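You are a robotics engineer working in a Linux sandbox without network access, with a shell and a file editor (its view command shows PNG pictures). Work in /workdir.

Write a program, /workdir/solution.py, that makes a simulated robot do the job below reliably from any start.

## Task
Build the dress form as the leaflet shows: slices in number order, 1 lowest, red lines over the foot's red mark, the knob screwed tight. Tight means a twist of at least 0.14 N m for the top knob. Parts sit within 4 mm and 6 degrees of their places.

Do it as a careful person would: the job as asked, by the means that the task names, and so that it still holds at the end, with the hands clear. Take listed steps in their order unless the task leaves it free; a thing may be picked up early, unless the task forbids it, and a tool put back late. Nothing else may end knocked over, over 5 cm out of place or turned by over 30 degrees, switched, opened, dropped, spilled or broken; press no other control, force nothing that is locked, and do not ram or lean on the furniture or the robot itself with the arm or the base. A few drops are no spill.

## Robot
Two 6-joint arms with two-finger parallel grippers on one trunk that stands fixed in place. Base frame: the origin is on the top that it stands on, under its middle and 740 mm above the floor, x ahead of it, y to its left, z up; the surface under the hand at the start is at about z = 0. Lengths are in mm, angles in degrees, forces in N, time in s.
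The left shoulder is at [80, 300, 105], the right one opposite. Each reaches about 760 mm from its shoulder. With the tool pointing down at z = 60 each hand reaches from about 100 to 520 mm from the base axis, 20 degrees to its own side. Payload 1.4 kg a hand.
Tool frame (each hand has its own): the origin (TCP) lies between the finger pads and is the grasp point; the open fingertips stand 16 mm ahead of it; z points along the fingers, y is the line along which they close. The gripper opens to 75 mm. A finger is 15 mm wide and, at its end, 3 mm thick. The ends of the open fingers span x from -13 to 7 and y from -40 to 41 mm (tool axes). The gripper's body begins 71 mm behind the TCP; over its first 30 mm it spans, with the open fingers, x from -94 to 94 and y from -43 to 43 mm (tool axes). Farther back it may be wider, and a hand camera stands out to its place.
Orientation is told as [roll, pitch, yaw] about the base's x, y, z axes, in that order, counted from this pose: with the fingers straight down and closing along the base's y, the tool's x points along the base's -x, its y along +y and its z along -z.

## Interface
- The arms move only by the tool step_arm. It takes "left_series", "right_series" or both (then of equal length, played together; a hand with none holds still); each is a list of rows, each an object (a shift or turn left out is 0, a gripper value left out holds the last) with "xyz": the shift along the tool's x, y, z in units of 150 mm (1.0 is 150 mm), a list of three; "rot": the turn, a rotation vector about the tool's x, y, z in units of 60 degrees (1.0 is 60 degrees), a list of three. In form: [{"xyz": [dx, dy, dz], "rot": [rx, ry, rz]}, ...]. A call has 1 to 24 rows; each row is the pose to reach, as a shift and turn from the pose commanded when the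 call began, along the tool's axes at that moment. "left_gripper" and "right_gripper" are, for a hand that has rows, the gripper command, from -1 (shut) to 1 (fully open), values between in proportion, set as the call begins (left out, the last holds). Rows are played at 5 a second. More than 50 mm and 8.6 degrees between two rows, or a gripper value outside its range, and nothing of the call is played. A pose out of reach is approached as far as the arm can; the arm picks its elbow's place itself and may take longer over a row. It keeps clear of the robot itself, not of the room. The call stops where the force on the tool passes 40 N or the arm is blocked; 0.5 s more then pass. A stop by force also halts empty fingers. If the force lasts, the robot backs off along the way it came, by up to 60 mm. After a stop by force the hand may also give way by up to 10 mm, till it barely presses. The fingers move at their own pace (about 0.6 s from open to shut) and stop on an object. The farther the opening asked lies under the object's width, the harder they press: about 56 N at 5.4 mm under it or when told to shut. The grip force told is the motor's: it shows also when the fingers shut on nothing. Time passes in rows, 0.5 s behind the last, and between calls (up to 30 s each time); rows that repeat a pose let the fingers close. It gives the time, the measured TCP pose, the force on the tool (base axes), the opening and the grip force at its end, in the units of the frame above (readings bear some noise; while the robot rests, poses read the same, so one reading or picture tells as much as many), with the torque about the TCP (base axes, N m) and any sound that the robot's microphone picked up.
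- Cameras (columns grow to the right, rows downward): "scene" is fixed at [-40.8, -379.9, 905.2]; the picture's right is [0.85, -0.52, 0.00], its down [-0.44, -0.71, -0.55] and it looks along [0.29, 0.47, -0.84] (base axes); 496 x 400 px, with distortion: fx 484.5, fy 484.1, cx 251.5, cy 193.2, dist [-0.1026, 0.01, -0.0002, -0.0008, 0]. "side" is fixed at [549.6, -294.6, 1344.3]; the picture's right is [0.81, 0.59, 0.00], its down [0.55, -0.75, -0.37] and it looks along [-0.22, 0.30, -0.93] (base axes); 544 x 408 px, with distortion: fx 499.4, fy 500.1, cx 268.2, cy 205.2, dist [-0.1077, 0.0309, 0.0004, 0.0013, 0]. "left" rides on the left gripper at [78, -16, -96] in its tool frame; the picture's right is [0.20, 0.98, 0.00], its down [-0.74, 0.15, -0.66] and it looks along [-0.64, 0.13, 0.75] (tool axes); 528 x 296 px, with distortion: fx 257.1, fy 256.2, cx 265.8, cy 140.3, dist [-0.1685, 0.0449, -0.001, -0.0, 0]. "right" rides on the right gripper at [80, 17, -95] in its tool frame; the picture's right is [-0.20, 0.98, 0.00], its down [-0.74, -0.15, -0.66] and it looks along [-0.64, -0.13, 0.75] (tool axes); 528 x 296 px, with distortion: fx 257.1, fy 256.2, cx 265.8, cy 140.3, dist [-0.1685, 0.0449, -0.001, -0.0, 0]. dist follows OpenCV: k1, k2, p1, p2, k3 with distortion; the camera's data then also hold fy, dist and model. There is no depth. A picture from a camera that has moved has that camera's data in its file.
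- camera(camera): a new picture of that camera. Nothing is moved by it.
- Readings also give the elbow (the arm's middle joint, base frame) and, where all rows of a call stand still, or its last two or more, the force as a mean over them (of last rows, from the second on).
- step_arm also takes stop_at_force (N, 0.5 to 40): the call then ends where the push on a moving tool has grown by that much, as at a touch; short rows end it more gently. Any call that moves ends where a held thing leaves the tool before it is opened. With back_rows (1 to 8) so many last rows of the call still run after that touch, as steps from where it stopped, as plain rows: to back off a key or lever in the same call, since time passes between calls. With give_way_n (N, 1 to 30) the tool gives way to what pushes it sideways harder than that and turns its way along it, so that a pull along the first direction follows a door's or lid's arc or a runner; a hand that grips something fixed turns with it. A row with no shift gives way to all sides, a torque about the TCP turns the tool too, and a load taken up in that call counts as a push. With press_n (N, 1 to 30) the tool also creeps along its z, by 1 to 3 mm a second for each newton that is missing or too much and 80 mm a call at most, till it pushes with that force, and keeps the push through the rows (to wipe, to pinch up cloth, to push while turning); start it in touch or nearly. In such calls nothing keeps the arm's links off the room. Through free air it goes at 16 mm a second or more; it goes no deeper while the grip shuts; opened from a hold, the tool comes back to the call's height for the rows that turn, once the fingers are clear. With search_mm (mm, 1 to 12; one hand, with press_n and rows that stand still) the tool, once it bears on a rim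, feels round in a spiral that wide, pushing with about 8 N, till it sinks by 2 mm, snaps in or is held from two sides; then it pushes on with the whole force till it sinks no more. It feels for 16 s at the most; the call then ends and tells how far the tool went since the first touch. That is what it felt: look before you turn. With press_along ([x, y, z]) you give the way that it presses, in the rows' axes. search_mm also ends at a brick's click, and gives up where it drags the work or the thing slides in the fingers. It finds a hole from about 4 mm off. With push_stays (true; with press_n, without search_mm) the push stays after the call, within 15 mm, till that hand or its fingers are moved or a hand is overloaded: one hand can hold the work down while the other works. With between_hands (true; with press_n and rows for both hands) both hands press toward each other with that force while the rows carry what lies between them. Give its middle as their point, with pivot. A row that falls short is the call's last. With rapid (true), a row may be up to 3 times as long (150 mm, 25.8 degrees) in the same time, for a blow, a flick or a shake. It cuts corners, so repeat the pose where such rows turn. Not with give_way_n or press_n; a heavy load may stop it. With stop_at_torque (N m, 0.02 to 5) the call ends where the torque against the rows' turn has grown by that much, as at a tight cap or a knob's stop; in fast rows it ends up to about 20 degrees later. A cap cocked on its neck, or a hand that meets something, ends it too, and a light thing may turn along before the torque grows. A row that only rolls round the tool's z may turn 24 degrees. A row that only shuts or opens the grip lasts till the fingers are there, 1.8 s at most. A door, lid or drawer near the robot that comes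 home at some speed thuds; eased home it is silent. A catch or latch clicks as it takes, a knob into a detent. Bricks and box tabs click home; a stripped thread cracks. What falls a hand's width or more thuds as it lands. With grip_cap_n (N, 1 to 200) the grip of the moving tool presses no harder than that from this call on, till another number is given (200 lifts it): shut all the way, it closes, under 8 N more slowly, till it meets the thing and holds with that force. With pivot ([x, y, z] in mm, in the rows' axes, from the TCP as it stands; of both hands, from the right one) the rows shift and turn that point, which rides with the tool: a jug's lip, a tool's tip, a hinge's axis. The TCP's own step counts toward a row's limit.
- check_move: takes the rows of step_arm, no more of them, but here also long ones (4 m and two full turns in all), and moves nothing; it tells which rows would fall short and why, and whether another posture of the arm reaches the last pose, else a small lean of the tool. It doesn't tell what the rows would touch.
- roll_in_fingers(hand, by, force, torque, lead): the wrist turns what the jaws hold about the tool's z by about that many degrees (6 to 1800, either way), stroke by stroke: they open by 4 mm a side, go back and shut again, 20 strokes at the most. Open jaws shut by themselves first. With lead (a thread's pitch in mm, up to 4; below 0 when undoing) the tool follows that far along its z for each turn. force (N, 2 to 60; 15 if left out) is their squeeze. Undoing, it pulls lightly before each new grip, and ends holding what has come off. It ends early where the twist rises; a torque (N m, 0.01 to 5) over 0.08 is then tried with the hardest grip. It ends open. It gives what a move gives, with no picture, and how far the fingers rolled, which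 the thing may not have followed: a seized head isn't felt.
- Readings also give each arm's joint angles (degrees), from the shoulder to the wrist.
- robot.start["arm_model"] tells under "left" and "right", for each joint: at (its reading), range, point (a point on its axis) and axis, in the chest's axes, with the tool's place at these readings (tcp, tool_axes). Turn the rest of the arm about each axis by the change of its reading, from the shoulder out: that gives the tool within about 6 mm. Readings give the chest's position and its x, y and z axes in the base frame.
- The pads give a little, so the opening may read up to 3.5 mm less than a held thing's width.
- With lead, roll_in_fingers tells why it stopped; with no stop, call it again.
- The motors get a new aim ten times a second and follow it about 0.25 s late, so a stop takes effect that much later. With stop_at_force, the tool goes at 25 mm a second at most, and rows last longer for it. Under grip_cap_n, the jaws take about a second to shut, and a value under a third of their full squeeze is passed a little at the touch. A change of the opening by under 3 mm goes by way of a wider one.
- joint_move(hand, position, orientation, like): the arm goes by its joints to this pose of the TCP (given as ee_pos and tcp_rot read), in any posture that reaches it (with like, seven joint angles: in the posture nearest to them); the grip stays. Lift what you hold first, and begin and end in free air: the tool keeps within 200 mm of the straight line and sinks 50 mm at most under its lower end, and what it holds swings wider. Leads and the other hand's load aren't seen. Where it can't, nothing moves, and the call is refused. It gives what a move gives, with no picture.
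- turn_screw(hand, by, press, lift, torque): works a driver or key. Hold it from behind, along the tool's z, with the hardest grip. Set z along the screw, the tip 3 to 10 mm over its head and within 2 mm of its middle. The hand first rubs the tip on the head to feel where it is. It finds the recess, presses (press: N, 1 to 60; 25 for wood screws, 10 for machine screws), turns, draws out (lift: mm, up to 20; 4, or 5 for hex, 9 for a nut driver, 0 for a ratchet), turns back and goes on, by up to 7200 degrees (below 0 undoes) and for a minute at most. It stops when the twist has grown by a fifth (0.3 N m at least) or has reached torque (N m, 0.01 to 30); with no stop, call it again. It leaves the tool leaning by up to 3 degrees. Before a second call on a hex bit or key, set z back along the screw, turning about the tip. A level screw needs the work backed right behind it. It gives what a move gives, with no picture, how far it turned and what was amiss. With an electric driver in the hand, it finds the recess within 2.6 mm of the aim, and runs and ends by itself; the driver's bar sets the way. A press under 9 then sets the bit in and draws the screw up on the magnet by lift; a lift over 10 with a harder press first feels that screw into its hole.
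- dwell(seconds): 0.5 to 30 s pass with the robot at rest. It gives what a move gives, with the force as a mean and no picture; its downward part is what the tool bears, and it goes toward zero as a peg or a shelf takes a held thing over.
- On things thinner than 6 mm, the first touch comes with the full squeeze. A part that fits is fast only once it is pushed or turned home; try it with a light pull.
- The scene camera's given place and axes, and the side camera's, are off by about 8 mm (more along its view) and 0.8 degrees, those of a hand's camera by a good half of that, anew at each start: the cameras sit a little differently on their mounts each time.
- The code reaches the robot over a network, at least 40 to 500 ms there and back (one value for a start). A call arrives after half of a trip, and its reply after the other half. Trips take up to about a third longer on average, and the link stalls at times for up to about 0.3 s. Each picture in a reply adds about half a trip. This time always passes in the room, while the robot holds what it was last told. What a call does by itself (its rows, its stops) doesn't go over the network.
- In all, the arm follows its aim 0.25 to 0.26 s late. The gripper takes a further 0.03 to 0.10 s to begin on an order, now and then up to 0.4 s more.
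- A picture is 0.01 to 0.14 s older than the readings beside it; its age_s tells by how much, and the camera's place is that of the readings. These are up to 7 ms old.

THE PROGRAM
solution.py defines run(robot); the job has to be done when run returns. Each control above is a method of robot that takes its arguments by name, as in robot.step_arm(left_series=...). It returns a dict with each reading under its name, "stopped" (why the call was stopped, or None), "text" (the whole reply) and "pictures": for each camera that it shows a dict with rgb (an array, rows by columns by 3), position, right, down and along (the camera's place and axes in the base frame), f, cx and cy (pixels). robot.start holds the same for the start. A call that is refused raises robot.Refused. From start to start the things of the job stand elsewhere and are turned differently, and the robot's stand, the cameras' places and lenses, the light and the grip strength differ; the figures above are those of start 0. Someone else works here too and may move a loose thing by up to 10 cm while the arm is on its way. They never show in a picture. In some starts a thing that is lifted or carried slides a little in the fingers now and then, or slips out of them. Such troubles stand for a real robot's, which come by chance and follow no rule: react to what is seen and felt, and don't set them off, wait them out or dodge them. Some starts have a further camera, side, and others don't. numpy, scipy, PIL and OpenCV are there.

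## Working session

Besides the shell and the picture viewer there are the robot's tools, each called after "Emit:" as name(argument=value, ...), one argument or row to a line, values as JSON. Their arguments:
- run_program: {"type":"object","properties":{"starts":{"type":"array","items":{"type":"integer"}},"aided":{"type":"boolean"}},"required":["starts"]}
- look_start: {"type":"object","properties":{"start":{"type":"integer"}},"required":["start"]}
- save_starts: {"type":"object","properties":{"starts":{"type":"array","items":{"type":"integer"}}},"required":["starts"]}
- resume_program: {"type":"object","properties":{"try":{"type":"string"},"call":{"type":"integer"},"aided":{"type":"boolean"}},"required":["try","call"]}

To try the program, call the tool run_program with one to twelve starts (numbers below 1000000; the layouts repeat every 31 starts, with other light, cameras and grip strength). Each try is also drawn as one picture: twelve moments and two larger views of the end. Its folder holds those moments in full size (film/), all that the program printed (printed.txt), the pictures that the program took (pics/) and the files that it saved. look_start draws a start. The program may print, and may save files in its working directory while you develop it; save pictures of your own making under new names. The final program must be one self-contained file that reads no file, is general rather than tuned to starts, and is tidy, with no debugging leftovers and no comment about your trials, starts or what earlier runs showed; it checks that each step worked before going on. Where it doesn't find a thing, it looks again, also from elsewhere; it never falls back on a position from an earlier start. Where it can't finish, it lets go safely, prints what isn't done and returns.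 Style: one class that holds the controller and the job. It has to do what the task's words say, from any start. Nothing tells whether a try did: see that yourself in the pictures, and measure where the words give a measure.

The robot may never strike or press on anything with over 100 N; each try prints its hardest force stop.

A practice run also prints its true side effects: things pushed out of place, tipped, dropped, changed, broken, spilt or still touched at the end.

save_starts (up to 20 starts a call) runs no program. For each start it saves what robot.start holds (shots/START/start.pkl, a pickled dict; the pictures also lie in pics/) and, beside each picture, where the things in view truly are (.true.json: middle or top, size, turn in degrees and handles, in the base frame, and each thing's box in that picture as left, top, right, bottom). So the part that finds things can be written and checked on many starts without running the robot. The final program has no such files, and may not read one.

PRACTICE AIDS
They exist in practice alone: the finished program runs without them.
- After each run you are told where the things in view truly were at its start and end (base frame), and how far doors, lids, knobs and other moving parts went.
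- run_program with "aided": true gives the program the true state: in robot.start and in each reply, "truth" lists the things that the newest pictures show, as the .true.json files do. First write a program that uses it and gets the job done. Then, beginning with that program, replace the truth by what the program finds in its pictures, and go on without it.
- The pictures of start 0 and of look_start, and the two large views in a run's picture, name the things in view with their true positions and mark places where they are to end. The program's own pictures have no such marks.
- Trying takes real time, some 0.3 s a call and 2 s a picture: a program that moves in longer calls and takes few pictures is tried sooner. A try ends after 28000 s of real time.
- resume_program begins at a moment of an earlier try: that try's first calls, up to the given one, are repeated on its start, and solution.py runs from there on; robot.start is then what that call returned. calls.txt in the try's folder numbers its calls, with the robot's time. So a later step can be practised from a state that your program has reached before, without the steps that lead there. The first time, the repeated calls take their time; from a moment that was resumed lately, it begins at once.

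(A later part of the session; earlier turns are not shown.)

```bash
cd /workdir; cat src/d_see* src/e_find*
```

```text
    # ---------------------------------------------------------------- the filter

    def start_filter(self):
        """The state holds both arms' errors, then x, y and yaw of each thing."""
        count = len(ARM_ERRORS)
        self.slots = {hand: np.arange(count) + count * k for k, hand in enumerate(SIDE)}
        self.slots.update({name: np.arange(3) + 2 * count + 3 * k for k, name in enumerate(THINGS)})
        self.state = np.zeros(2 * count + 3 * len(THINGS))
        self.spread = np.eye(len(self.state))
        self.mount, self.posture = {}, {}
        for hand in SIDE:
            point, axes = self.read_pose(hand)
            place, turn = self.given_pose(self.reading["pictures"][hand])
            self.mount[hand] = (place - point) @ axes, axes.T @ turn
            self.posture[hand] = self.joints(hand)
            # The readings are about right near the rest pose, so the base's shift offsets the joints' there.
            q = self.nominal_joints(hand, np.array([400, 300 * SIDE[hand], 120]), FINGERS_DOWN)
            mix = np.diag(ARM_ERRORS)
            mix[12:15, :6] = (self.chain(hand, q)[0] - self.chain(hand, q + np.diag(ARM_ERRORS[:6]))[0]).T
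            self.spread[np.ix_(self.slots[hand], self.slots[hand])] = mix @ mix.T

    def errors(self, hand):
        return self.state[self.slots[hand]]

    def place(self, name):
        """Where a thing's base is, and its axes."""
        x, y, yaw = self.state[self.slots[name]]
        return np.array([x, y, 0]), rot(2, yaw)

    def put(self, name, place, doubt):
        """Gives a thing a new x, y and yaw, good to so many mm and degrees."""
        slots = self.slots[name]
        self.state[slots] = place
        self.spread[slots] = self.spread[:, slots] = 0
        self.spread[slots, slots] = np.square(doubt)
        self.known.add(name)

    def fade(self, hand, q):
        """Forgets the errors that held only near the arm's last posture."""
        slots = self.slots[hand][-6:]
        kept = np.exp(-length(q - self.posture[hand]) / 40)
        self.posture[hand] = q
        self.state[slots] *= kept
        self.spread[slots] *= kept
        self.spread[:, slots] *= kept
        self.spread[slots, slots] += (1 - kept ** 2) * ARM_ERRORS[-6:] ** 2

    def camera_mount(self, hand, errors=None):
        errors = self.errors(hand) if errors is None else errors
        place, turn = self.mount[hand]
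        return place + errors[..., 6:9], from_rotvec(errors[..., 9:12]) @ turn

    def camera_pose(self, view, errors=None):
        point, axes = self.true_chain(view.hand, view.q, errors, view.way)[:2]
        place, turn = self.camera_mount(view.hand, errors)
        return point + apply(axes, place), axes @ turn

    def relative(self, view, name):
        """Pose of a thing or of the tool in the camera's frame, and how it changes with the state."""
        on_foot = name in ["tool", "rod"] + self.stacked
        slots = np.r_[self.slots[view.hand], self.slots["foot" if on_foot else name]]
        states = self.state[slots] + 1e-3 * np.eye(len(slots) + 1, len(slots), -1)
        if name == "tool":
            camera, turn = self.camera_mount(view.hand, states[:, :-3])
            points, axes = apply(inverse(turn), -camera), inverse(turn)
        else:
            height = ROD_TOP if name == "rod" else self.seat(name) if on_foot else 0
            camera, turn = self.camera_pose(view, states[:, :-3])
            points = apply(inverse(turn), states[:, -3:] * [1, 1, 0] + height * UP - camera)
            axes = inverse(turn) @ rot(2, states[:, -1])
        jacobian = np.zeros((6, len(self.state)))
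        jacobian[:, slots] = 1e3 * np.c_[points[1:] - points[0], to_rotvec(axes[1:] @ axes[0].T)].T
        return points[0], axes[0], jacobian

    def learn(self, jacobian, found, floor):
        """Kalman update with a fit's information; floor is the spread that no count of edges can beat."""
        shared = self.spread @ jacobian.T
        gain = shared @ np.linalg.inv(np.eye(6) + found.information @ (jacobian @ shared + floor))
        self.state += gain @ found.pull
        self.spread -= gain @ found.information @ shared.T
        self.spread = (self.spread + self.spread.T) / 2

    # ---------------------------------------------------------------- pictures

    @staticmethod
    def given_pose(picture):
        turn = Rotation.from_matrix(np.array([picture["right"], picture["down"], picture["along"]]).T)
        return np.array(picture["position"], float), turn.as_matrix()

    @staticmethod
    def project(view, points):
        """Pixels of points in the camera's frame; those far out of sight land far outside the picture."""
        lens = view.picture
        k1, k2, p1, p2, k3 = lens["dist"]
        x, y = np.moveaxis(np.clip(points[..., :2] / np.maximum(points[..., 2:], 1), -2, 2), -1, 0)
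        r = x * x + y * y
        bend = 1 + np.minimum(r, 2.2) * (k1 + np.minimum(r, 2.2) * (k2 + r * k3))
        return np.stack([lens["f"] * (x * bend + 2 * p1 * x * y + p2 * (r + 2 * x * x)) + lens["cx"],
                         lens["fy"] * (y * bend + p1 * (r + 2 * y * y) + 2 * p2 * x * y) + lens["cy"]], -1)

    @staticmethod
    def sample(image, pixels, outside=0):
        grid = pixels.reshape(-1, pixels.shape[-2], 2).astype(np.float32)
        values = cv2.remap(image, grid, None, cv2.INTER_LINEAR, borderValue=(outside,) * 4)
        return values.reshape(pixels.shape[:-1] + image.shape[2:])

    def look(self, hand):
        """A new picture of a hand's camera, with its edge directions and the depth of the hand in it."""
        picture = self.robot.camera(camera=hand)["pictures"][hand]
        place, turn = self.given_pose(picture)
        axes = turn @ self.mount[hand][1].T
        view = SimpleNamespace(hand=hand, picture=picture, way=self.way[hand].copy(), opening=self.opening(hand),
                               q=self.nominal_joints(hand, place - axes @ self.mount[hand][0], axes),
                               light=picture["rgb"].astype(np.float32) / 255)
        tone = cv2.GaussianBlur(np.log(view.light + 0.08), (0, 0), 0.7)
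        dy, dx = np.gradient(tone, axis=(0, 1))
        power = (dx * dx + dy * dy).mean(-1) + 0.018 ** 2
        view.directions = np.dstack([(dx * dx - dy * dy).mean(-1) / power, 2 * (dx * dy).mean(-1) / power,
                                     dx.mean(-1) / np.sqrt(power), dy.mean(-1) / np.sqrt(power)])
        view.hand_depth = np.full(power.shape, 1e4, np.float32)
        view.hand_depth[-62:, 85:450] = 1
        point, axes, _ = self.relative(view, "tool")
        self.draw(view, view.hand_depth, self.fingers(view.opening), point, axes)
        view.finger_depth, held = view.hand_depth.copy(), self.held[hand]
        if held:
            self.draw(view, view.hand_depth, self.shapes[held.name], held.point, held.axes)
        return view

    def fingers(self, opening):
        return self.joined([(self.shapes["finger", side], [0, side * opening / 2, 0]) for side in (1, -1)])

    @staticmethod
    def joined(pieces):
        """One shape out of shapes and their shifts."""
        ends = np.array([1, 1, 0, 0])[:, None]
        return SimpleNamespace(faces=np.concatenate([shape.faces + shift for shape, shift in pieces]),
                               normals=np.concatenate([shape.normals for shape, _ in pieces]),
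                               edges=np.concatenate([shape.edges + ends * shift for shape, shift in pieces]),
                               kinds=np.concatenate([shape.kinds for shape, _ in pieces]))

    def draw(self, view, depth, shape, point, axes):
        """Enters a shape, posed in the camera's frame, in a depth map."""
        faces = point + shape.faces @ axes.T
        faces = faces[((shape.normals @ axes.T * faces[:, 0]).sum(-1) < 0) & (faces[..., 2].min(1) > 15)]
        far = faces[..., 2].max(1)
        corners = np.round(8 * self.project(view, faces)).astype(np.int32)
        layer = np.full_like(depth, 1e4)
        for face in np.argsort(-far):
            cv2.fillConvexPoly(layer, corners[face], float(far[face]), cv2.LINE_8, 3)
        return np.minimum(depth, layer, out=depth)

    def visible_edges(self, view, shape, point, axes, cover):
        """The edges in sight: pixel, direction across, weight, whether dark on that side, motion with the pose."""
        edges = shape.edges @ axes.T
        facing = (edges[:, 2:] * (point + edges[:, :1])).sum(-1) < 0
        shown = (facing[:, 0] != facing[:, 1]) | (facing[:, 0] & (shape.kinds > 0))
        ends, marked = point + edges[shown, :2], shape.kinds[shown] == 2
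        middle = ends.mean(1)
        pixels = self.project(view, middle)
        run = np.diff(self.project(view, ends), axis=1)[:, 0]
        own = cv2.dilate(self.draw(view, np.full_like(cover, 1e4), shape, point, axes), np.ones((3, 3)))
        depth = np.minimum(own, cv2.erode(cover, np.ones((5, 5)), borderValue=0))
        column, row = np.clip(np.round(pixels), 0, np.array(depth.shape[::-1]) - 1).astype(int).T
        seen = (depth[row, column] > middle[:, 2] - 1) & (middle[:, 2] > 30)
        steps = np.concatenate([np.broadcast_to(np.eye(3), (len(middle), 3, 3)),
                                np.radians(np.cross(np.eye(3), (middle - point)[:, None]))], 1)
        motion = (self.project(view, middle[:, None] + 0.01 * steps) - pixels[:, None]) / 0.01
        weight = np.minimum(length(run) / 3, 1.5)
        return SimpleNamespace(pixels=pixels[seen], across=unit(run[seen, ::-1] * [1, -1]), weight=weight[seen],
                               marked=marked[seen], motion=motion[seen], share=weight[seen].sum() / (weight.sum() + 1))

    def agreement(self, view, edges, changes):
        """How well the picture's edges follow these after each change of pose, from about 0 to 1."""
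        x, y = edges.across.T
        wanted = np.where(edges.marked, [0 * x, 0 * x, -x, -y], [x * x - y * y, 2 * x * y, 0 * x, 0 * x]) * edges.weight
        found = self.sample(view.directions, edges.pixels + np.tensordot(changes, edges.motion, (1, 1)))
        return found.reshape(len(changes), -1) @ wanted.T.ravel().astype(np.float32) / edges.weight.sum()

    def edge_offsets(self, view, edges, change, reach):
        """For each edge, how far across it the picture has one, and how clear that is."""
        steps = np.arange(-8, 8.1, 0.5)
        expected = (change @ edges.motion)
        lines = (edges.pixels + expected)[:, None] + steps[:, None] * edges.across[:, None]
        along = (edges.across[:, ::-1] * [1, -1])[:, None]
        light = sum(self.sample(view.light, lines + k * along) for k in (-1, 0, 1)) / 3
        slope = ndimage.gaussian_filter1d(light, 1.2, axis=1, order=1) * 2
        size = length(slope)
        contrast = size / (length(light) + 0.15)
        peak = (size >= np.roll(size, 1, 1)) & (size > np.roll(size, -1, 1)) & (np.abs(steps) < 7)
        peak &= ~edges.marked[:, None] | (slope.sum(-1) < 0)
        clear = peak * contrast ** 2 / (contrast ** 2 + 0.025 ** 2)
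        best = np.clip(np.argmax(clear * np.exp(-(steps / reach) ** 2 / 2), 1), 1, len(steps) - 2)
        rows = np.arange(len(best))
        before, top, after = (size[rows, best + k] for k in (-1, 0, 1))
        fine = np.clip((after - before) / (2 * (2 * top - before - after) + 1e-9), -0.5, 0.5)
        return steps[best] + fine / 2 + (expected * edges.across).sum(-1), clear[rows, best]

    def fit(self, view, shape, point, axes, spread, cover):
        """Moves a shape onto the picture's edges, from a pose with this spread. None if too little is in sight.

        The result has the pose, a score, and the picture's information and pull on a change of the given pose.
        """
        def edges_at(change):
            return self.visible_edges(view, shape, point + change[:3], from_rotvec(change[3:]) @ axes, cover)

        edges = edges_at(np.zeros(6))
        if edges.weight.sum() < 8:
            return None
        spread = spread + 1e-4 * np.eye(6)
        root, stiffness = np.linalg.cholesky(spread), np.linalg.inv(spread)
        tries = np.zeros((1, 6))
        for scale in (1.3, 0.4, 0.15):
            tries = np.vstack([tries, (tries[:, None] + scale * self.random.normal(size=(1, 500 // len(tries), 6)))
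                              .reshape(-1, 6)])
            tries = tries[np.argsort(0.004 * (tries ** 2).sum(-1) - self.agreement(view, edges, tries @ root.T))[:8]]
        change = root @ tries[0]
        for reach in (2.0, 1.3, 1.0):
            edges = edges_at(change)
            if edges.weight.sum() < 8:
                return None
            lever = apply(edges.motion, edges.across)
            offsets, clear = self.edge_offsets(view, edges, np.zeros(6), reach)
            offsets += lever @ change
            for _ in range(4):
                match = clear / (1 + ((offsets - lever @ change) / (0.6 * reach)) ** 2)
                weight = edges.weight * match / 0.6 ** 2
                information, pull = lever.T * weight @ lever, lever.T @ (weight * offsets)
                change = np.linalg.solve(information + stiffness, pull)
        return SimpleNamespace(point=point + change[:3], axes=from_rotvec(change[3:]) @ axes, change=change,
                               information=information, pull=pull, share=edges.share, edges=edges,
                               score=np.average(match, weights=edges.weight),
                               agreement=self.agreement(view, edges, np.zeros((1, 6)))[0])

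    # ---------------------------------------------------------------- finding things

    def observe(self, view, name):
        """Looks for a thing where it is believed to be and learns from it. Gives the fit, if it is in sight."""
        self.fade(view.hand, view.q)
        point, axes, jacobian = self.relative(view, name)
        if not (0.5 * length(point) < point[2] < 600 and length(self.project(view, point) - [264, 148]) < 290):
            return None
        if name == "rod":
            # Its shiny faces may vanish against the background, so they tell nothing sure about its yaw.
            jacobian[:, self.slots["foot"][2]] = 0
        floor = np.diag([0.15, 0.15, 0.2 + 0.004 * point[2], 0.7, 0.7, 0.7]) ** 2
        expected = jacobian @ self.spread @ jacobian.T + floor
        slack = np.diag([1, 1, 1, 0.3, 0.3, 0.3]) ** 2
        found = self.fit(view, self.shapes[name], point, axes, expected + slack, self.cover(view, name))
        if found is None or found.share < (0.55 if name in self.known - set(self.stacked) else 0.12):
            return None
        change = np.linalg.solve(np.linalg.inv(expected) + found.information, found.pull)
        found.surprise = np.sqrt(change @ np.linalg.solve(expected, change))
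        found.good = found.score > 0.4 and found.agreement > 0.4 and found.surprise < 6
        if found.good:
            self.learn(jacobian, found, floor)
        return found

    def observe_fingers(self, view):
        """Learns from the fingers' outline how the camera sits on the hand."""
        point, axes, jacobian = self.relative(view, "tool")
        floor = np.diag([0.3, 0.3, 0.8, 0.5, 0.5, 0.5]) ** 2
        cover = np.full_like(view.hand_depth, 1e4)
        cover[-80:] = 1
        found = self.fit(view, self.fingers(view.opening), point, axes, jacobian @ self.spread @ jacobian.T + floor, cover)
        if found and found.score > 0.5:
            self.learn(jacobian, found, floor)
        return found

    def cover(self, view, name):
        """Depth of what may hide a thing: the hand, its load, and the form as far as it is built."""
        depth = view.hand_depth.copy()
        for other in ["foot", "rod"] + self.stacked if "foot" in self.known else []:
            if other != name:
                self.draw(view, depth, self.shapes[other], *self.relative(view, other)[:2])
        return depth

    def from_above(self, view, height, step):
        """A view laid out on a level plane, y growing with the row: colours, where they are valid, and the grid."""
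        x, y = (np.arange(0, size, step, np.float32) + low for low, size in zip(ROOM_CORNER[:2], ROOM_SIZE))
        grid = np.dstack(np.broadcast_arrays(x, y[:, None], np.float32(height))).astype(np.float32)
        camera, turn = self.camera_pose(view)
        points = (grid - np.float32(camera)) @ np.float32(turn)
        pixels = self.project(view, points)
        free = np.float32(cv2.erode(view.hand_depth, np.ones((7, 7))) > 1e3)
        valid = (self.sample(free, pixels) > 0.99) & (length(points) < 2.6 * (camera[2] - height))
        colour = self.sample(view.light, pixels)
        colour[~valid] = np.median(view.light, (0, 1))
        return colour, valid, grid

    @staticmethod
    def peaks(response, count, apart):
        """Rows and columns of the highest local maxima."""
        row, column = np.nonzero((response == cv2.dilate(response, np.ones((apart, apart)))) & (response > 0))
        best = np.argsort(-response[row, column])[:count]
        return list(zip(row[best], column[best]))

    def spot_slices(self, view):
        """The slices that a view shows, known by their marks: name, place, yaw and likeness."""
        colour, valid, grid = self.from_above(view, SLICE_HEIGHT, 1.5)
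        detail = self.markings(colour)
        inner, outer = (cv2.GaussianBlur(colour[..., 0], (0, 0), size) for size in (1.7, 4))
        holes = (outer - inner) * outer
        spots = [(column + dx, row + dy) for row, column in self.peaks(holes * valid, 25, 5)
                 for dx in (-0.5, 0.0, 0.5) for dy in (-0.5, 0.0, 0.5)]
        if not spots:
            return []
        layers = cv2.split(detail)
        patches = np.array([np.dstack([cv2.getRectSubPix(layer, (65, 65), spot) for layer in layers]).ravel()
                            for spot in spots])
        patterns, weights = self.patterns
        likeness = patches @ patterns.T / np.sqrt(patches ** 2 @ weights.T + 1e-6)
        camera, turn = self.camera_pose(view)
        sightings = []
        while likeness.max() > 0.53:
            spot, pattern = np.unravel_index(np.argmax(likeness), likeness.shape)
            point = grid[0, 0] + np.r_[1.5 * np.array(spots[spot]), 0]
            sightings.append(SimpleNamespace(name=SLICES[pattern // 72], place=np.r_[point[:2], 5 * (pattern % 72)],
                                             likeness=likeness.max(), view=view, ray=unit(point - camera) @ turn))
            likeness[length(np.array(spots) - spots[spot]) < 20] = 0
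        return sightings

    def calibrate_roughly(self, views):
        """Fits the arms' errors and the slices' places to the rays along which the slices' holes were seen."""
        start, stiffness = self.state.copy(), np.linalg.inv(self.spread)
        for scales in ((60, 40, 25, 15, 10, 6), (10, 6, 4, 3)):
            sightings = [sighting for view in views for sighting in self.spot_slices(view)]
            for name in {sighting.name for sighting in sightings}:
                own = [sighting for sighting in sightings if sighting.name == name]
                places = np.array([sighting.place for sighting in own])
                support = (length(places[:, None, :2] - places[:, :2]) < 1.5 * scales[0]) @ [s.likeness ** 6 for s in own]
                self.put(name, places[np.argmax(support + [s.likeness / 100 for s in own])], 0)
                stiffness[self.slots[name][:2], self.slots[name][:2]] = 1e-4
                stiffness[self.slots[name][2], self.slots[name][2]] = 1 / 4 ** 2
                start[self.slots[name]] = self.state[self.slots[name]]
            for scale in scales:
                information, pull = stiffness.copy(), stiffness @ (start - self.state)
                for sighting in sightings:
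                    point, axes, jacobian = self.relative(sighting.view, sighting.name)
                    rim = SLICE_HEIGHT * axes[:, 2]
                    across = np.eye(3) - np.outer(sighting.ray, sighting.ray)
                    lever = across @ (jacobian[:3] + np.radians(np.cross(jacobian[3:].T, rim)).T)
                    miss = -across @ (point + rim)
                    weight = 1 / (1 + (length(miss) / scale) ** 2) ** 2 / (0.7 * scale) ** 2
                    information += weight * lever.T @ lever
                    pull += weight * lever.T @ miss
                self.state += np.linalg.solve(information, pull)
        self.spread = np.linalg.inv(information)

    def overhead(self, views):
        """The median of the views, laid out just above the table at 3 mm a pixel; also where that is valid."""
        colours, valid, grids = map(np.array, zip(*(self.from_above(view, 10, 3) for view in views)))
        middle = np.maximum(valid.sum(0) - 1, 0) // 2
        ranked = np.sort(colours + 9 * (~valid & valid.any(0))[..., None], 0)
        return np.float32(np.take_along_axis(ranked, middle[None, ..., None], 0)[0]), valid.any(0), grids[0]

    @staticmethod
    def busyness(colour):
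        """Near 0 where a view from above is as plain as the table, near 1 on outlines."""
        slope = np.square(np.gradient(np.log(colour + 0.08), axis=(0, 1))).sum((0, -1))
        return slope / (slope + 0.08 ** 2)

    def spot_turned(self, name, views, near):
        """Places with an outline of the thing's size and plain table round it, not far from the given points."""
        colour, valid, grid = self.overhead(views)
        busy = self.busyness(colour) * ndimage.binary_erosion(valid, iterations=2)
        beyond = 3 * np.hypot(*np.mgrid[-25:26, -25:26]) - self.shapes[name].radius
        rim, around = np.abs(beyond + 1) < 4, np.abs(beyond - 13) < 5
        response = cv2.filter2D(busy, -1, rim / rim.sum() - around / around.sum())
        response[length(grid[..., None, :2] - near).min(-1) > 260] = 0
        for other in self.known - set(self.stacked):
            response[length(grid[..., :2] - self.place(other)[0][:2]) < 0.8 * self.shapes[other].radius + 8] = 0
        return [np.r_[grid[spot][:2], 0] for spot in self.peaks(response, 10, 9)]

    def mark_yaw(self, place, views):
        """The foot's yaw, by the redness round its top."""
        yaws = np.arange(0, 360, 3)
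        ring = np.r_[place[:2], 0] + rot(2, yaws) @ np.mean(FOOT_MARK, 0)
        redness = 0
        for view in views:
            camera, turn = self.camera_pose(view)
            colour = self.sample(view.light, self.project(view, (ring - camera) @ turn))
            redness = redness + np.maximum(colour[:, 0] - 1.7 * colour[:, 1], 0)
        return yaws[np.argmax(ndimage.gaussian_filter1d(redness, 3, mode="wrap"))]

    def try_place(self, name, place, views):
        """How well the views bear out that a thing is at a place; the filter is left as it was."""
        saved = self.state.copy(), self.spread.copy(), dict(self.posture), set(self.known)
        self.put(name, place, [4, 4, 5])
        scores = []
        for view in sorted(views, key=lambda view: length(self.relative(view, name)[0])):
            found = self.observe(view, name)
            if found:
                scores.append(found.score * found.agreement * (1 if found.good else 0.5))
            if len(scores) == 5 or (len(scores) == 3 and max(scores) < 0.15):
                break
        place = self.state[self.slots[name]]
        self.state, self.spread, self.posture, self.known = saved
        return sum(scores) / (len(scores) + 0.3), place

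    def find(self, name, views, share=0.0):
        """Searches the views for a thing, which must score this share of what it first did. Tells if it was found."""
        self.known.discard(name)
        if name in SLICES:
            places = [seen.place for view in views for seen in self.spot_slices(view) if seen.name == name]
        else:
            places = self.spot_turned(name, views, np.array([self.place(known)[0][:2] for known in self.known]))
        if name == "foot":
            places = [np.r_[place[:2], self.mark_yaw(place, views)] for place in places]
        trials = [self.try_place(name, place, views) for place in places]
        score, place = max(trials, key=lambda trial: trial[0], default=(0, None))
        if score < max(0.25, share * self.first_scores.get(name, 0)):
            return False
        self.first_scores.setdefault(name, score)
        self.put(name, place, [2, 2, 4])
        for view in views:
            self.observe(view, name)
        return True

    def tall_points(self, views):
        """Points on whatever stands up from the table, from features that two views share."""
        features = []
        for view in views:
            lens = view.picture
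            keys, looks = cv2.SIFT_create(800).detectAndCompute(lens["rgb"], np.uint8(view.hand_depth > 1e3))
            if len(keys) > 10:
                matrix = np.array([[lens["f"], 0, lens["cx"]], [0, lens["fy"], lens["cy"]], [0, 0, 1]])
                flat = cv2.undistortPoints(cv2.KeyPoint_convert(keys), matrix, np.array(lens["dist"]))[:, 0]
                camera, turn = self.camera_pose(view)
                features.append((camera, unit(np.c_[flat, np.ones(len(flat))]) @ turn.T, unit(looks)))
        points = [np.zeros((0, 3))]
        for (camera, rays, looks), (camera2, rays2, looks2) in itertools.combinations(features, 2):
            unlike = 1 - looks @ looks2.T
            best, second = np.partition(unlike, 1, 1)[:, :2].T
            rays2 = rays2[unlike.argmin(1)]
            normal = np.cross(rays, rays2)
            depth = (np.cross(camera2 - camera, rays2) * normal).sum(-1) / (length(normal) ** 2 + 1e-9)
            met = (best < 0.5 * second) & (np.abs(unit(normal) @ (camera2 - camera)) < 2) & (length(normal) > 0.15)
            points.append((camera + depth[:, None] * rays)[met & (depth > 100)])
        points = np.vstack(points)
        points = points[(points[:, 2] > 30) & (points[:, 2] < 290)]
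        return points[cKDTree(points).query_ball_point(points, 30, return_length=True) > 3]

    def map_room(self, views):
        """Maps the free table, and the distance of every point from what else is there."""
        colour, valid, grid = self.overhead(views)
        beside = np.min([length(grid[..., :2] - [x, y]) - radius for x, y, radius, _ in self.posts()[len(ROBOT_POSTS):]], 0)
        colour = cv2.medianBlur(colour, 5)
        ratio = np.log((colour + 0.08) / (np.median(colour[(beside > 12) & (beside < 30)], 0) + 0.08))
        table = ((self.busyness(colour) < 0.6) & valid & (np.abs(ratio.mean(-1) + 0.2) < 0.47)
                 & (np.ptp(ratio, axis=-1) < 0.18) | (beside < 12))
        disc = np.hypot(*np.mgrid[-6:7, -6:7]) < 6.5
        regions = ndimage.label(ndimage.binary_erosion(table, disc))[0]
        table = ndimage.binary_dilation(np.isin(regions, regions[beside < 0]) & (regions > 0), disc)
        blobs = ndimage.label(~table)[0]
        table |= (np.bincount(blobs.ravel()) < 200)[blobs]
        size = tuple(ROOM_SIZE[1::-1] // ROOM_CELL)
        self.table = cv2.resize(ndimage.distance_transform_edt(table).T * 3, size, interpolation=cv2.INTER_AREA)
        points = self.tall_points(views)
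        points = points[length(np.abs(points[:, :2]) - [60, 300]) > 160]
        cells = np.clip((points[:, :2] - ROOM_CORNER[:2]) // ROOM_CELL, 0, np.array(size[::-1]) - 1).astype(int)
        heights = np.full(self.table.shape, 45.0)
        np.maximum.at(heights, tuple(cells.T), points[:, 2])
        crowded = ndimage.uniform_filter(np.float32(heights > 60), 7) > 0.15
        self.set_room(np.where((self.table < 2) | crowded & (heights > 60), ndimage.maximum_filter(heights, (3, 7)), -100))

    def set_room(self, heights):
        free = np.arange(0, ROOM_SIZE[2], ROOM_CELL) > heights[..., None]
        self.room = ROOM_CELL * (ndimage.distance_transform_edt(free) - 0.5)

    def posts(self, skip=()):
        """Upright cylinders round the arms' bases, the camera pole and the things: x, y, radius, height."""
        posts = list(ROBOT_POSTS)
        for name in sorted(self.known - set(skip) - {held.name for held in self.held.values() if held}):
            stacked = name in self.stacked
            if stacked and "foot" in skip:
                continue
            shape, (point, axes) = self.shapes[name], self.place("foot" if stacked else name)
            top, width = shape.height + (self.seat(name) if stacked else 0), np.abs(shape.faces[..., 1]).max()
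            if name == "foot":
                posts += [(*point[:2], shape.radius, 16), (*point[:2], 20, top), (*point[:2], 7, ROD_TOP)]
            else:
                posts += [(*(point + end * (shape.radius - width) * axes[:, 0])[:2], width + 1, top)
                          for end in ((-1, 0, 1) if name in SLICES else (0,))]
        return np.array(posts)

    def seat(self, name=None):
        """The height at which a part, or else the next one, sits on the rod."""
        below = self.stacked if name is None else PARTS[:PARTS.index(name)]
        return sum(self.shapes[part].height for part in ["foot"] + below)
```

```bash
cd /workdir; cat src/f_plan*
```

```text
    # ---------------------------------------------------------------- planning

    def grip_line(self, name, turn):
        """A part's width between the pads when the hand heads so far from its yaw, and the middle of that width."""
        spans = self.shapes[name].spans[np.round(np.asarray(turn) / 5).astype(int) % 72]
        return np.ptp(spans, axis=-1), spans.mean(-1)

    def open_for(self, name, turn=0):
        return min(np.max(self.grip_line(name, turn)[0]) + 18, FULL_OPEN)

    def grasp_pose(self, name, place, turn, tilt, height=0):
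        """The tool's pose to grip a part at a place, heading so many degrees from the part's yaw."""
        yaw, turn, tilt, height = np.broadcast_arrays(place[..., 2], turn, tilt, height)
        axes = hand_axes(yaw + turn, tilt)
        tips = FINGER[-1, 0] * axes[..., 2, 2:] + FINGER[-1, 1:3] * axes[..., 2, :1]
        offset = np.stack([np.full(yaw.shape, -2.5), self.grip_line(name, turn)[1],
                           height + TIP_HEIGHTS.get(name, 2.0) - tips.min(-1)], -1)
        return place * [1, 1, 0] + apply(rot(2, yaw + turn), offset), axes

    def pick_margin(self, hand, name, place, turn, tilt):
        """The room to come in along the fingers, grip and lift a part; putting it down needs the same."""
        point, axes = self.grasp_pose(name, place, turn, tilt)
        back = -APPROACH * axes[..., 2]
        points = np.stack([point, point + back / 3, point + back, point + APPROACH * UP], -2)
        return self.margin(hand, points, axes[..., None, :, :], self.open_for(name, turn), [name])

    def rod_margin(self, hand, name, foot, turn, tilt):
        """The room to bring a part over the rod and down it."""
        heights = np.array([ROD_TOP + 15, max(self.seat(name), ROD_TOP - 85)])
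        points, axes = self.grasp_pose(name, foot[..., None, :], np.asarray(turn)[..., None],
                                       np.asarray(tilt)[..., None], heights)
        return self.margin(hand, points, axes, self.open_for(name), [name, "foot"])

    @staticmethod
    def turns(name, step=10):
        """A slice is gripped across its depth, a turned part from any side."""
        return np.arange(0, 360, 180 if name in SLICES else step)

    def rod_grasps(self, hand, name, places, foot, step=10):
        """Margins by place, turn and tilt of the grips with which a part can also go on the rod."""
        turns = self.turns(name, step)[:, None]
        at_rod = self.rod_margin(hand, name, foot, turns, ROD_TILTS)
        at_rod = at_rod if name in SLICES else at_rod.max(0)
        return np.minimum(self.pick_margin(hand, name, places[..., None, None, :], turns, ROD_TILTS), at_rod)

    def plan_grasp(self, name):
        """A turn and tilt for the building hand to take a part straight to the rod, if there is one."""
        place, turns = self.state[self.slots[name]], self.turns(name)
        margins = self.rod_grasps(self.builder, name, place, self.state[self.slots["foot"]])
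        aside = np.abs(wrap(place[2] + turns - self.radial(self.builder, place)))[:, None]
        turn, tilt = np.unravel_index(np.argmax(np.minimum(margins, 12) - aside / 60 - ROD_TILTS / 10), margins.shape)
        return (turns[turn], ROD_TILTS[tilt]) if margins[turn, tilt] > 2.5 else None

    def free_spots(self, name, gap):
        """Points on the table among the parts' places where a thing has this gap all round."""
        cells = np.argwhere(self.table > self.shapes[name].radius + 12)
        spots = ROOM_CORNER[:2] + ROOM_CELL * (cells + 0.5)
        posts = self.posts([name])
        posts[:, 2] += 35 * (posts[:, 3] > 100)
        free = (length(spots[:, None] - posts[:, :2]) - posts[:, 2]).min(1) > self.shapes[name].radius + gap
        return spots[free & (length(spots[:, None] - self.first_places).min(1) < 130)]

    def plan_move(self, name):
        """A hand, turn, tilt and new place for a part, from where the building hand can take it to the rod."""
        place = self.state[self.slots[name]]
        spots = self.free_spots(name, 12)
        places = np.c_[spots[self.random.integers(len(spots), size=500)], self.random.uniform(0, 360, 500)]
        onward = self.rod_grasps(self.builder, name, places, self.state[self.slots["foot"]], 90).max((1, 2))
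        best = np.argsort(-onward)[:max(60, (onward > 4).sum())]
        places, onward, grips, plans = places[best], onward[best], [], []
        for hand, turn in itertools.product(self.fit_hands(), range(0, 360, 15)):
            if self.grip_line(name, turn)[0] < FULL_OPEN - 8:
                skew = abs(wrap(2 * turn)) / 2 * (name in SLICES)
                margins = np.minimum(self.pick_margin(hand, name, place, turn, TABLE_TILTS), 10)
                worths = margins - 3 * (skew > 0) - skew / 45 - np.abs(TABLE_TILTS - 15) / 20
                grips += [(worths[k], margins[k], hand, turn, TABLE_TILTS[k]) for k in np.argsort(-worths)[:3]]
        for worth, margin, hand, turn, tilt in sorted(grips, reverse=True)[:12]:
            room = np.minimum(self.pick_margin(hand, name, places, turn, tilt), margin)
            worth = (worth - margin + room + np.minimum(onward, 10) - 20 * (room < min(margin, 2)) - 20 * (room < 2) - 8 * (onward < 4)
                     - length(places[:, :2] - place[:2]) / 100)
            plans.append((worth.max(), room[np.argmax(worth)], hand, turn, tilt, places[np.argmax(worth)]))
        _, room, *plan = max(plans, key=lambda plan: plan[0])
        self.dev_room = room
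        if room < -16:
            raise Trouble(f"no hand can get at the {name}")
        return plan

    def fit_hands(self):
        """The hands whose errors are known well enough to work with."""
        return [hand for hand in SIDE if np.sqrt(self.spread.diagonal()[self.slots[hand][3:6]]).max() < 1.5]

    def foot_grasp_pose(self, way, turn, tilt):
        """The tool's pose on the rod when the foot has changed its x, y and yaw and been lifted by so much."""
        foot = self.state[self.slots["foot"]] + way[..., :3]
        return foot * [1, 1, 0] + (FOOT_GRIP_HEIGHT + way[..., 3:]) * UP, hand_axes(foot[..., 2] + turn, tilt)

    def plan_foot_stroke(self, goal):
        """The grip on the rod that takes the foot nearest to its goal: hand, turn, tilt, and the foot's way.

        The way is a row of changes of x, y and yaw and of lifts. A grip may be skew: the rod turns to meet it.
        """
        foot = self.state[self.slots["foot"]]
        wanted, far = wrap(goal[2] - foot[2]), length((goal - foot)[:2])
        turn, skew, tilt, swing, shift = (grid.ravel() for grid in np.meshgrid(
            range(0, 360, 90), [-18, 0, 18], [38, 46, 60], np.r_[-80:81:10, wanted], [0, 1] if far > 10 else [0]))
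        swing = np.where(swing == wanted, np.clip(wanted - skew, -80, 80), swing)
        shares = np.clip(np.linspace(-0.2, 1.2, 8), 0, 1)
        ways = np.dstack([np.outer(shift, shares)[..., None] * (goal - foot)[:2], skew[:, None] + np.outer(swing, shares),
                          np.outer(shift, [0] + 6 * [FOOT_LIFT] + [0])])
        points, axes = self.foot_grasp_pose(ways[:, [0, *range(8), 7]], turn[:, None], tilt[:, None])
        points[:, [0, -1]] -= APPROACH * axes[..., 2][:, [0, -1]]
        gain = shift * (far + 30) - np.abs(wrap(wanted - skew - swing)) - np.abs(skew) / 2 - tilt / 8
        plans = []
        for hand in self.fit_hands():
            margins = self.margin(hand, points, axes, ROD_OPENING, ["foot"])
            worth = gain + 12 * np.minimum(margins, 5) - 30 * (hand != self.builder) + 3 * self.random.random(len(gain))
            best = np.argmax(worth)
            plans.append((worth[best], margins[best], hand, turn[best], tilt[best], ways[best]))
        _, room, *plan = max(plans, key=lambda plan: plan[0])
        if room < 0:
            raise Trouble("no hand can get at the rod")
        return plan

    def plan_foot(self):
        """Chooses the building hand, and a place and yaw for the foot at which that hand can work the rod."""
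        foot = self.state[self.slots["foot"]]
        spots = self.free_spots("foot", 10)
        passing = np.linspace(foot[:2], spots, 12)[..., None, :] - np.array(ROBOT_POSTS)[:, :2]
        spots = spots[(length(spots - foot[:2]) < 300) & (length(passing).min((0, 2)) > 115)]
        spots = np.vstack([foot[:2], spots[self.random.permutation(len(spots))[:120]]])
        moved = length(spots - foot[:2])[:, None]
        loose = [name for name in PARTS if name in self.known and name not in self.stacked]
        plans = []
        for hand in self.fit_hands():
            direct = {name: self.pick_margin(hand, name, self.state[self.slots[name]], self.turns(name, 30)[:, None],
                                             ROD_TILTS[1:3]).max(-1) > 3 for name in loose}
            facing = np.c_[spots, self.radial(hand, spots)]
            sweep = (self.rod_margin(hand, "knob", facing[:, None], np.arange(-40, 41, 10), ROD_TILTS[2]) > 3).sum(1)
            for turn in (0, 180):
                yaws = np.c_[np.full(len(spots), foot[2]), facing[:, 2:] - turn + np.array([-15, 0, 15])]
                places = np.dstack([np.repeat(spots[:, None], 4, 1), yaws])
                room = self.rod_margin(hand, SLICES[0], places[..., None, :], turn, ROD_TILTS[1:3])
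                turned = np.abs(wrap(yaws - foot[2]))
                regrips = sum(not (ok[turn // 180] if name in SLICES else ok.any()) for name, ok in direct.items())
                worth = (2 * np.minimum(room, [8, 14]).mean(-1) + 1.5 * np.minimum(sweep, 8)[:, None] - regrips / 2
                         - 6 * (moved > 0) - moved / 60 - 2 * (turned > 0) - turned / 90)
                plans.append((worth.max(), hand, places.reshape(-1, 3)[np.argmax(worth)]))
        return max(plans, key=lambda plan: plan[0])[1:]

    def viewpoints(self, hand, target, distance, tilts):
        """Joint readings, with their headings, that show a point just beyond the fingertips."""
        heading, tilt = (grid.ravel() for grid in np.meshgrid(np.arange(-100, 101, 10), tilts))
        heading = heading + self.radial(hand, target)
        axes = hand_axes(heading, tilt)
        for share in (1, 0.85, 0.7):
            sight = self.mount[hand][0] + share * distance * np.array([-0.43, 0.1 * SIDE[hand], 0.897])
            points = (target - apply(axes, sight))[:, None]
            good = (self.margin(hand, points, axes[:, None], FULL_OPEN) > 14) & (points[:, 0, 2] > 75)
            if good.sum() > 5:
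                break
        return self.joints_for(hand, points[good, 0], axes[good]), heading[good]

    def knob_arc(self):
        """The tool's poses, clockwise round the knob, over the widest arc that the building hand can sweep."""
        foot = self.state[self.slots["foot"]]
        turns = self.radial(self.builder, foot) - foot[2] + KNOB_STEP * np.arange(6, -7, -1)
        arcs = []
        for tilt in ROD_TILTS:
            runs = ndimage.label(self.rod_margin(self.builder, "knob", foot, turns, tilt) > 2)[0]
            arcs += [(turns[runs == run], tilt) for run in range(1, runs.max() + 1)]
        turns, tilt = max(arcs, key=lambda arc: len(arc[0]), default=([], 0))
        if len(turns) < 3:
            raise Trouble("the hand has no room to turn the knob")
        return self.grasp_pose("knob", foot, turns, tilt, self.seat("knob") + 2)
```

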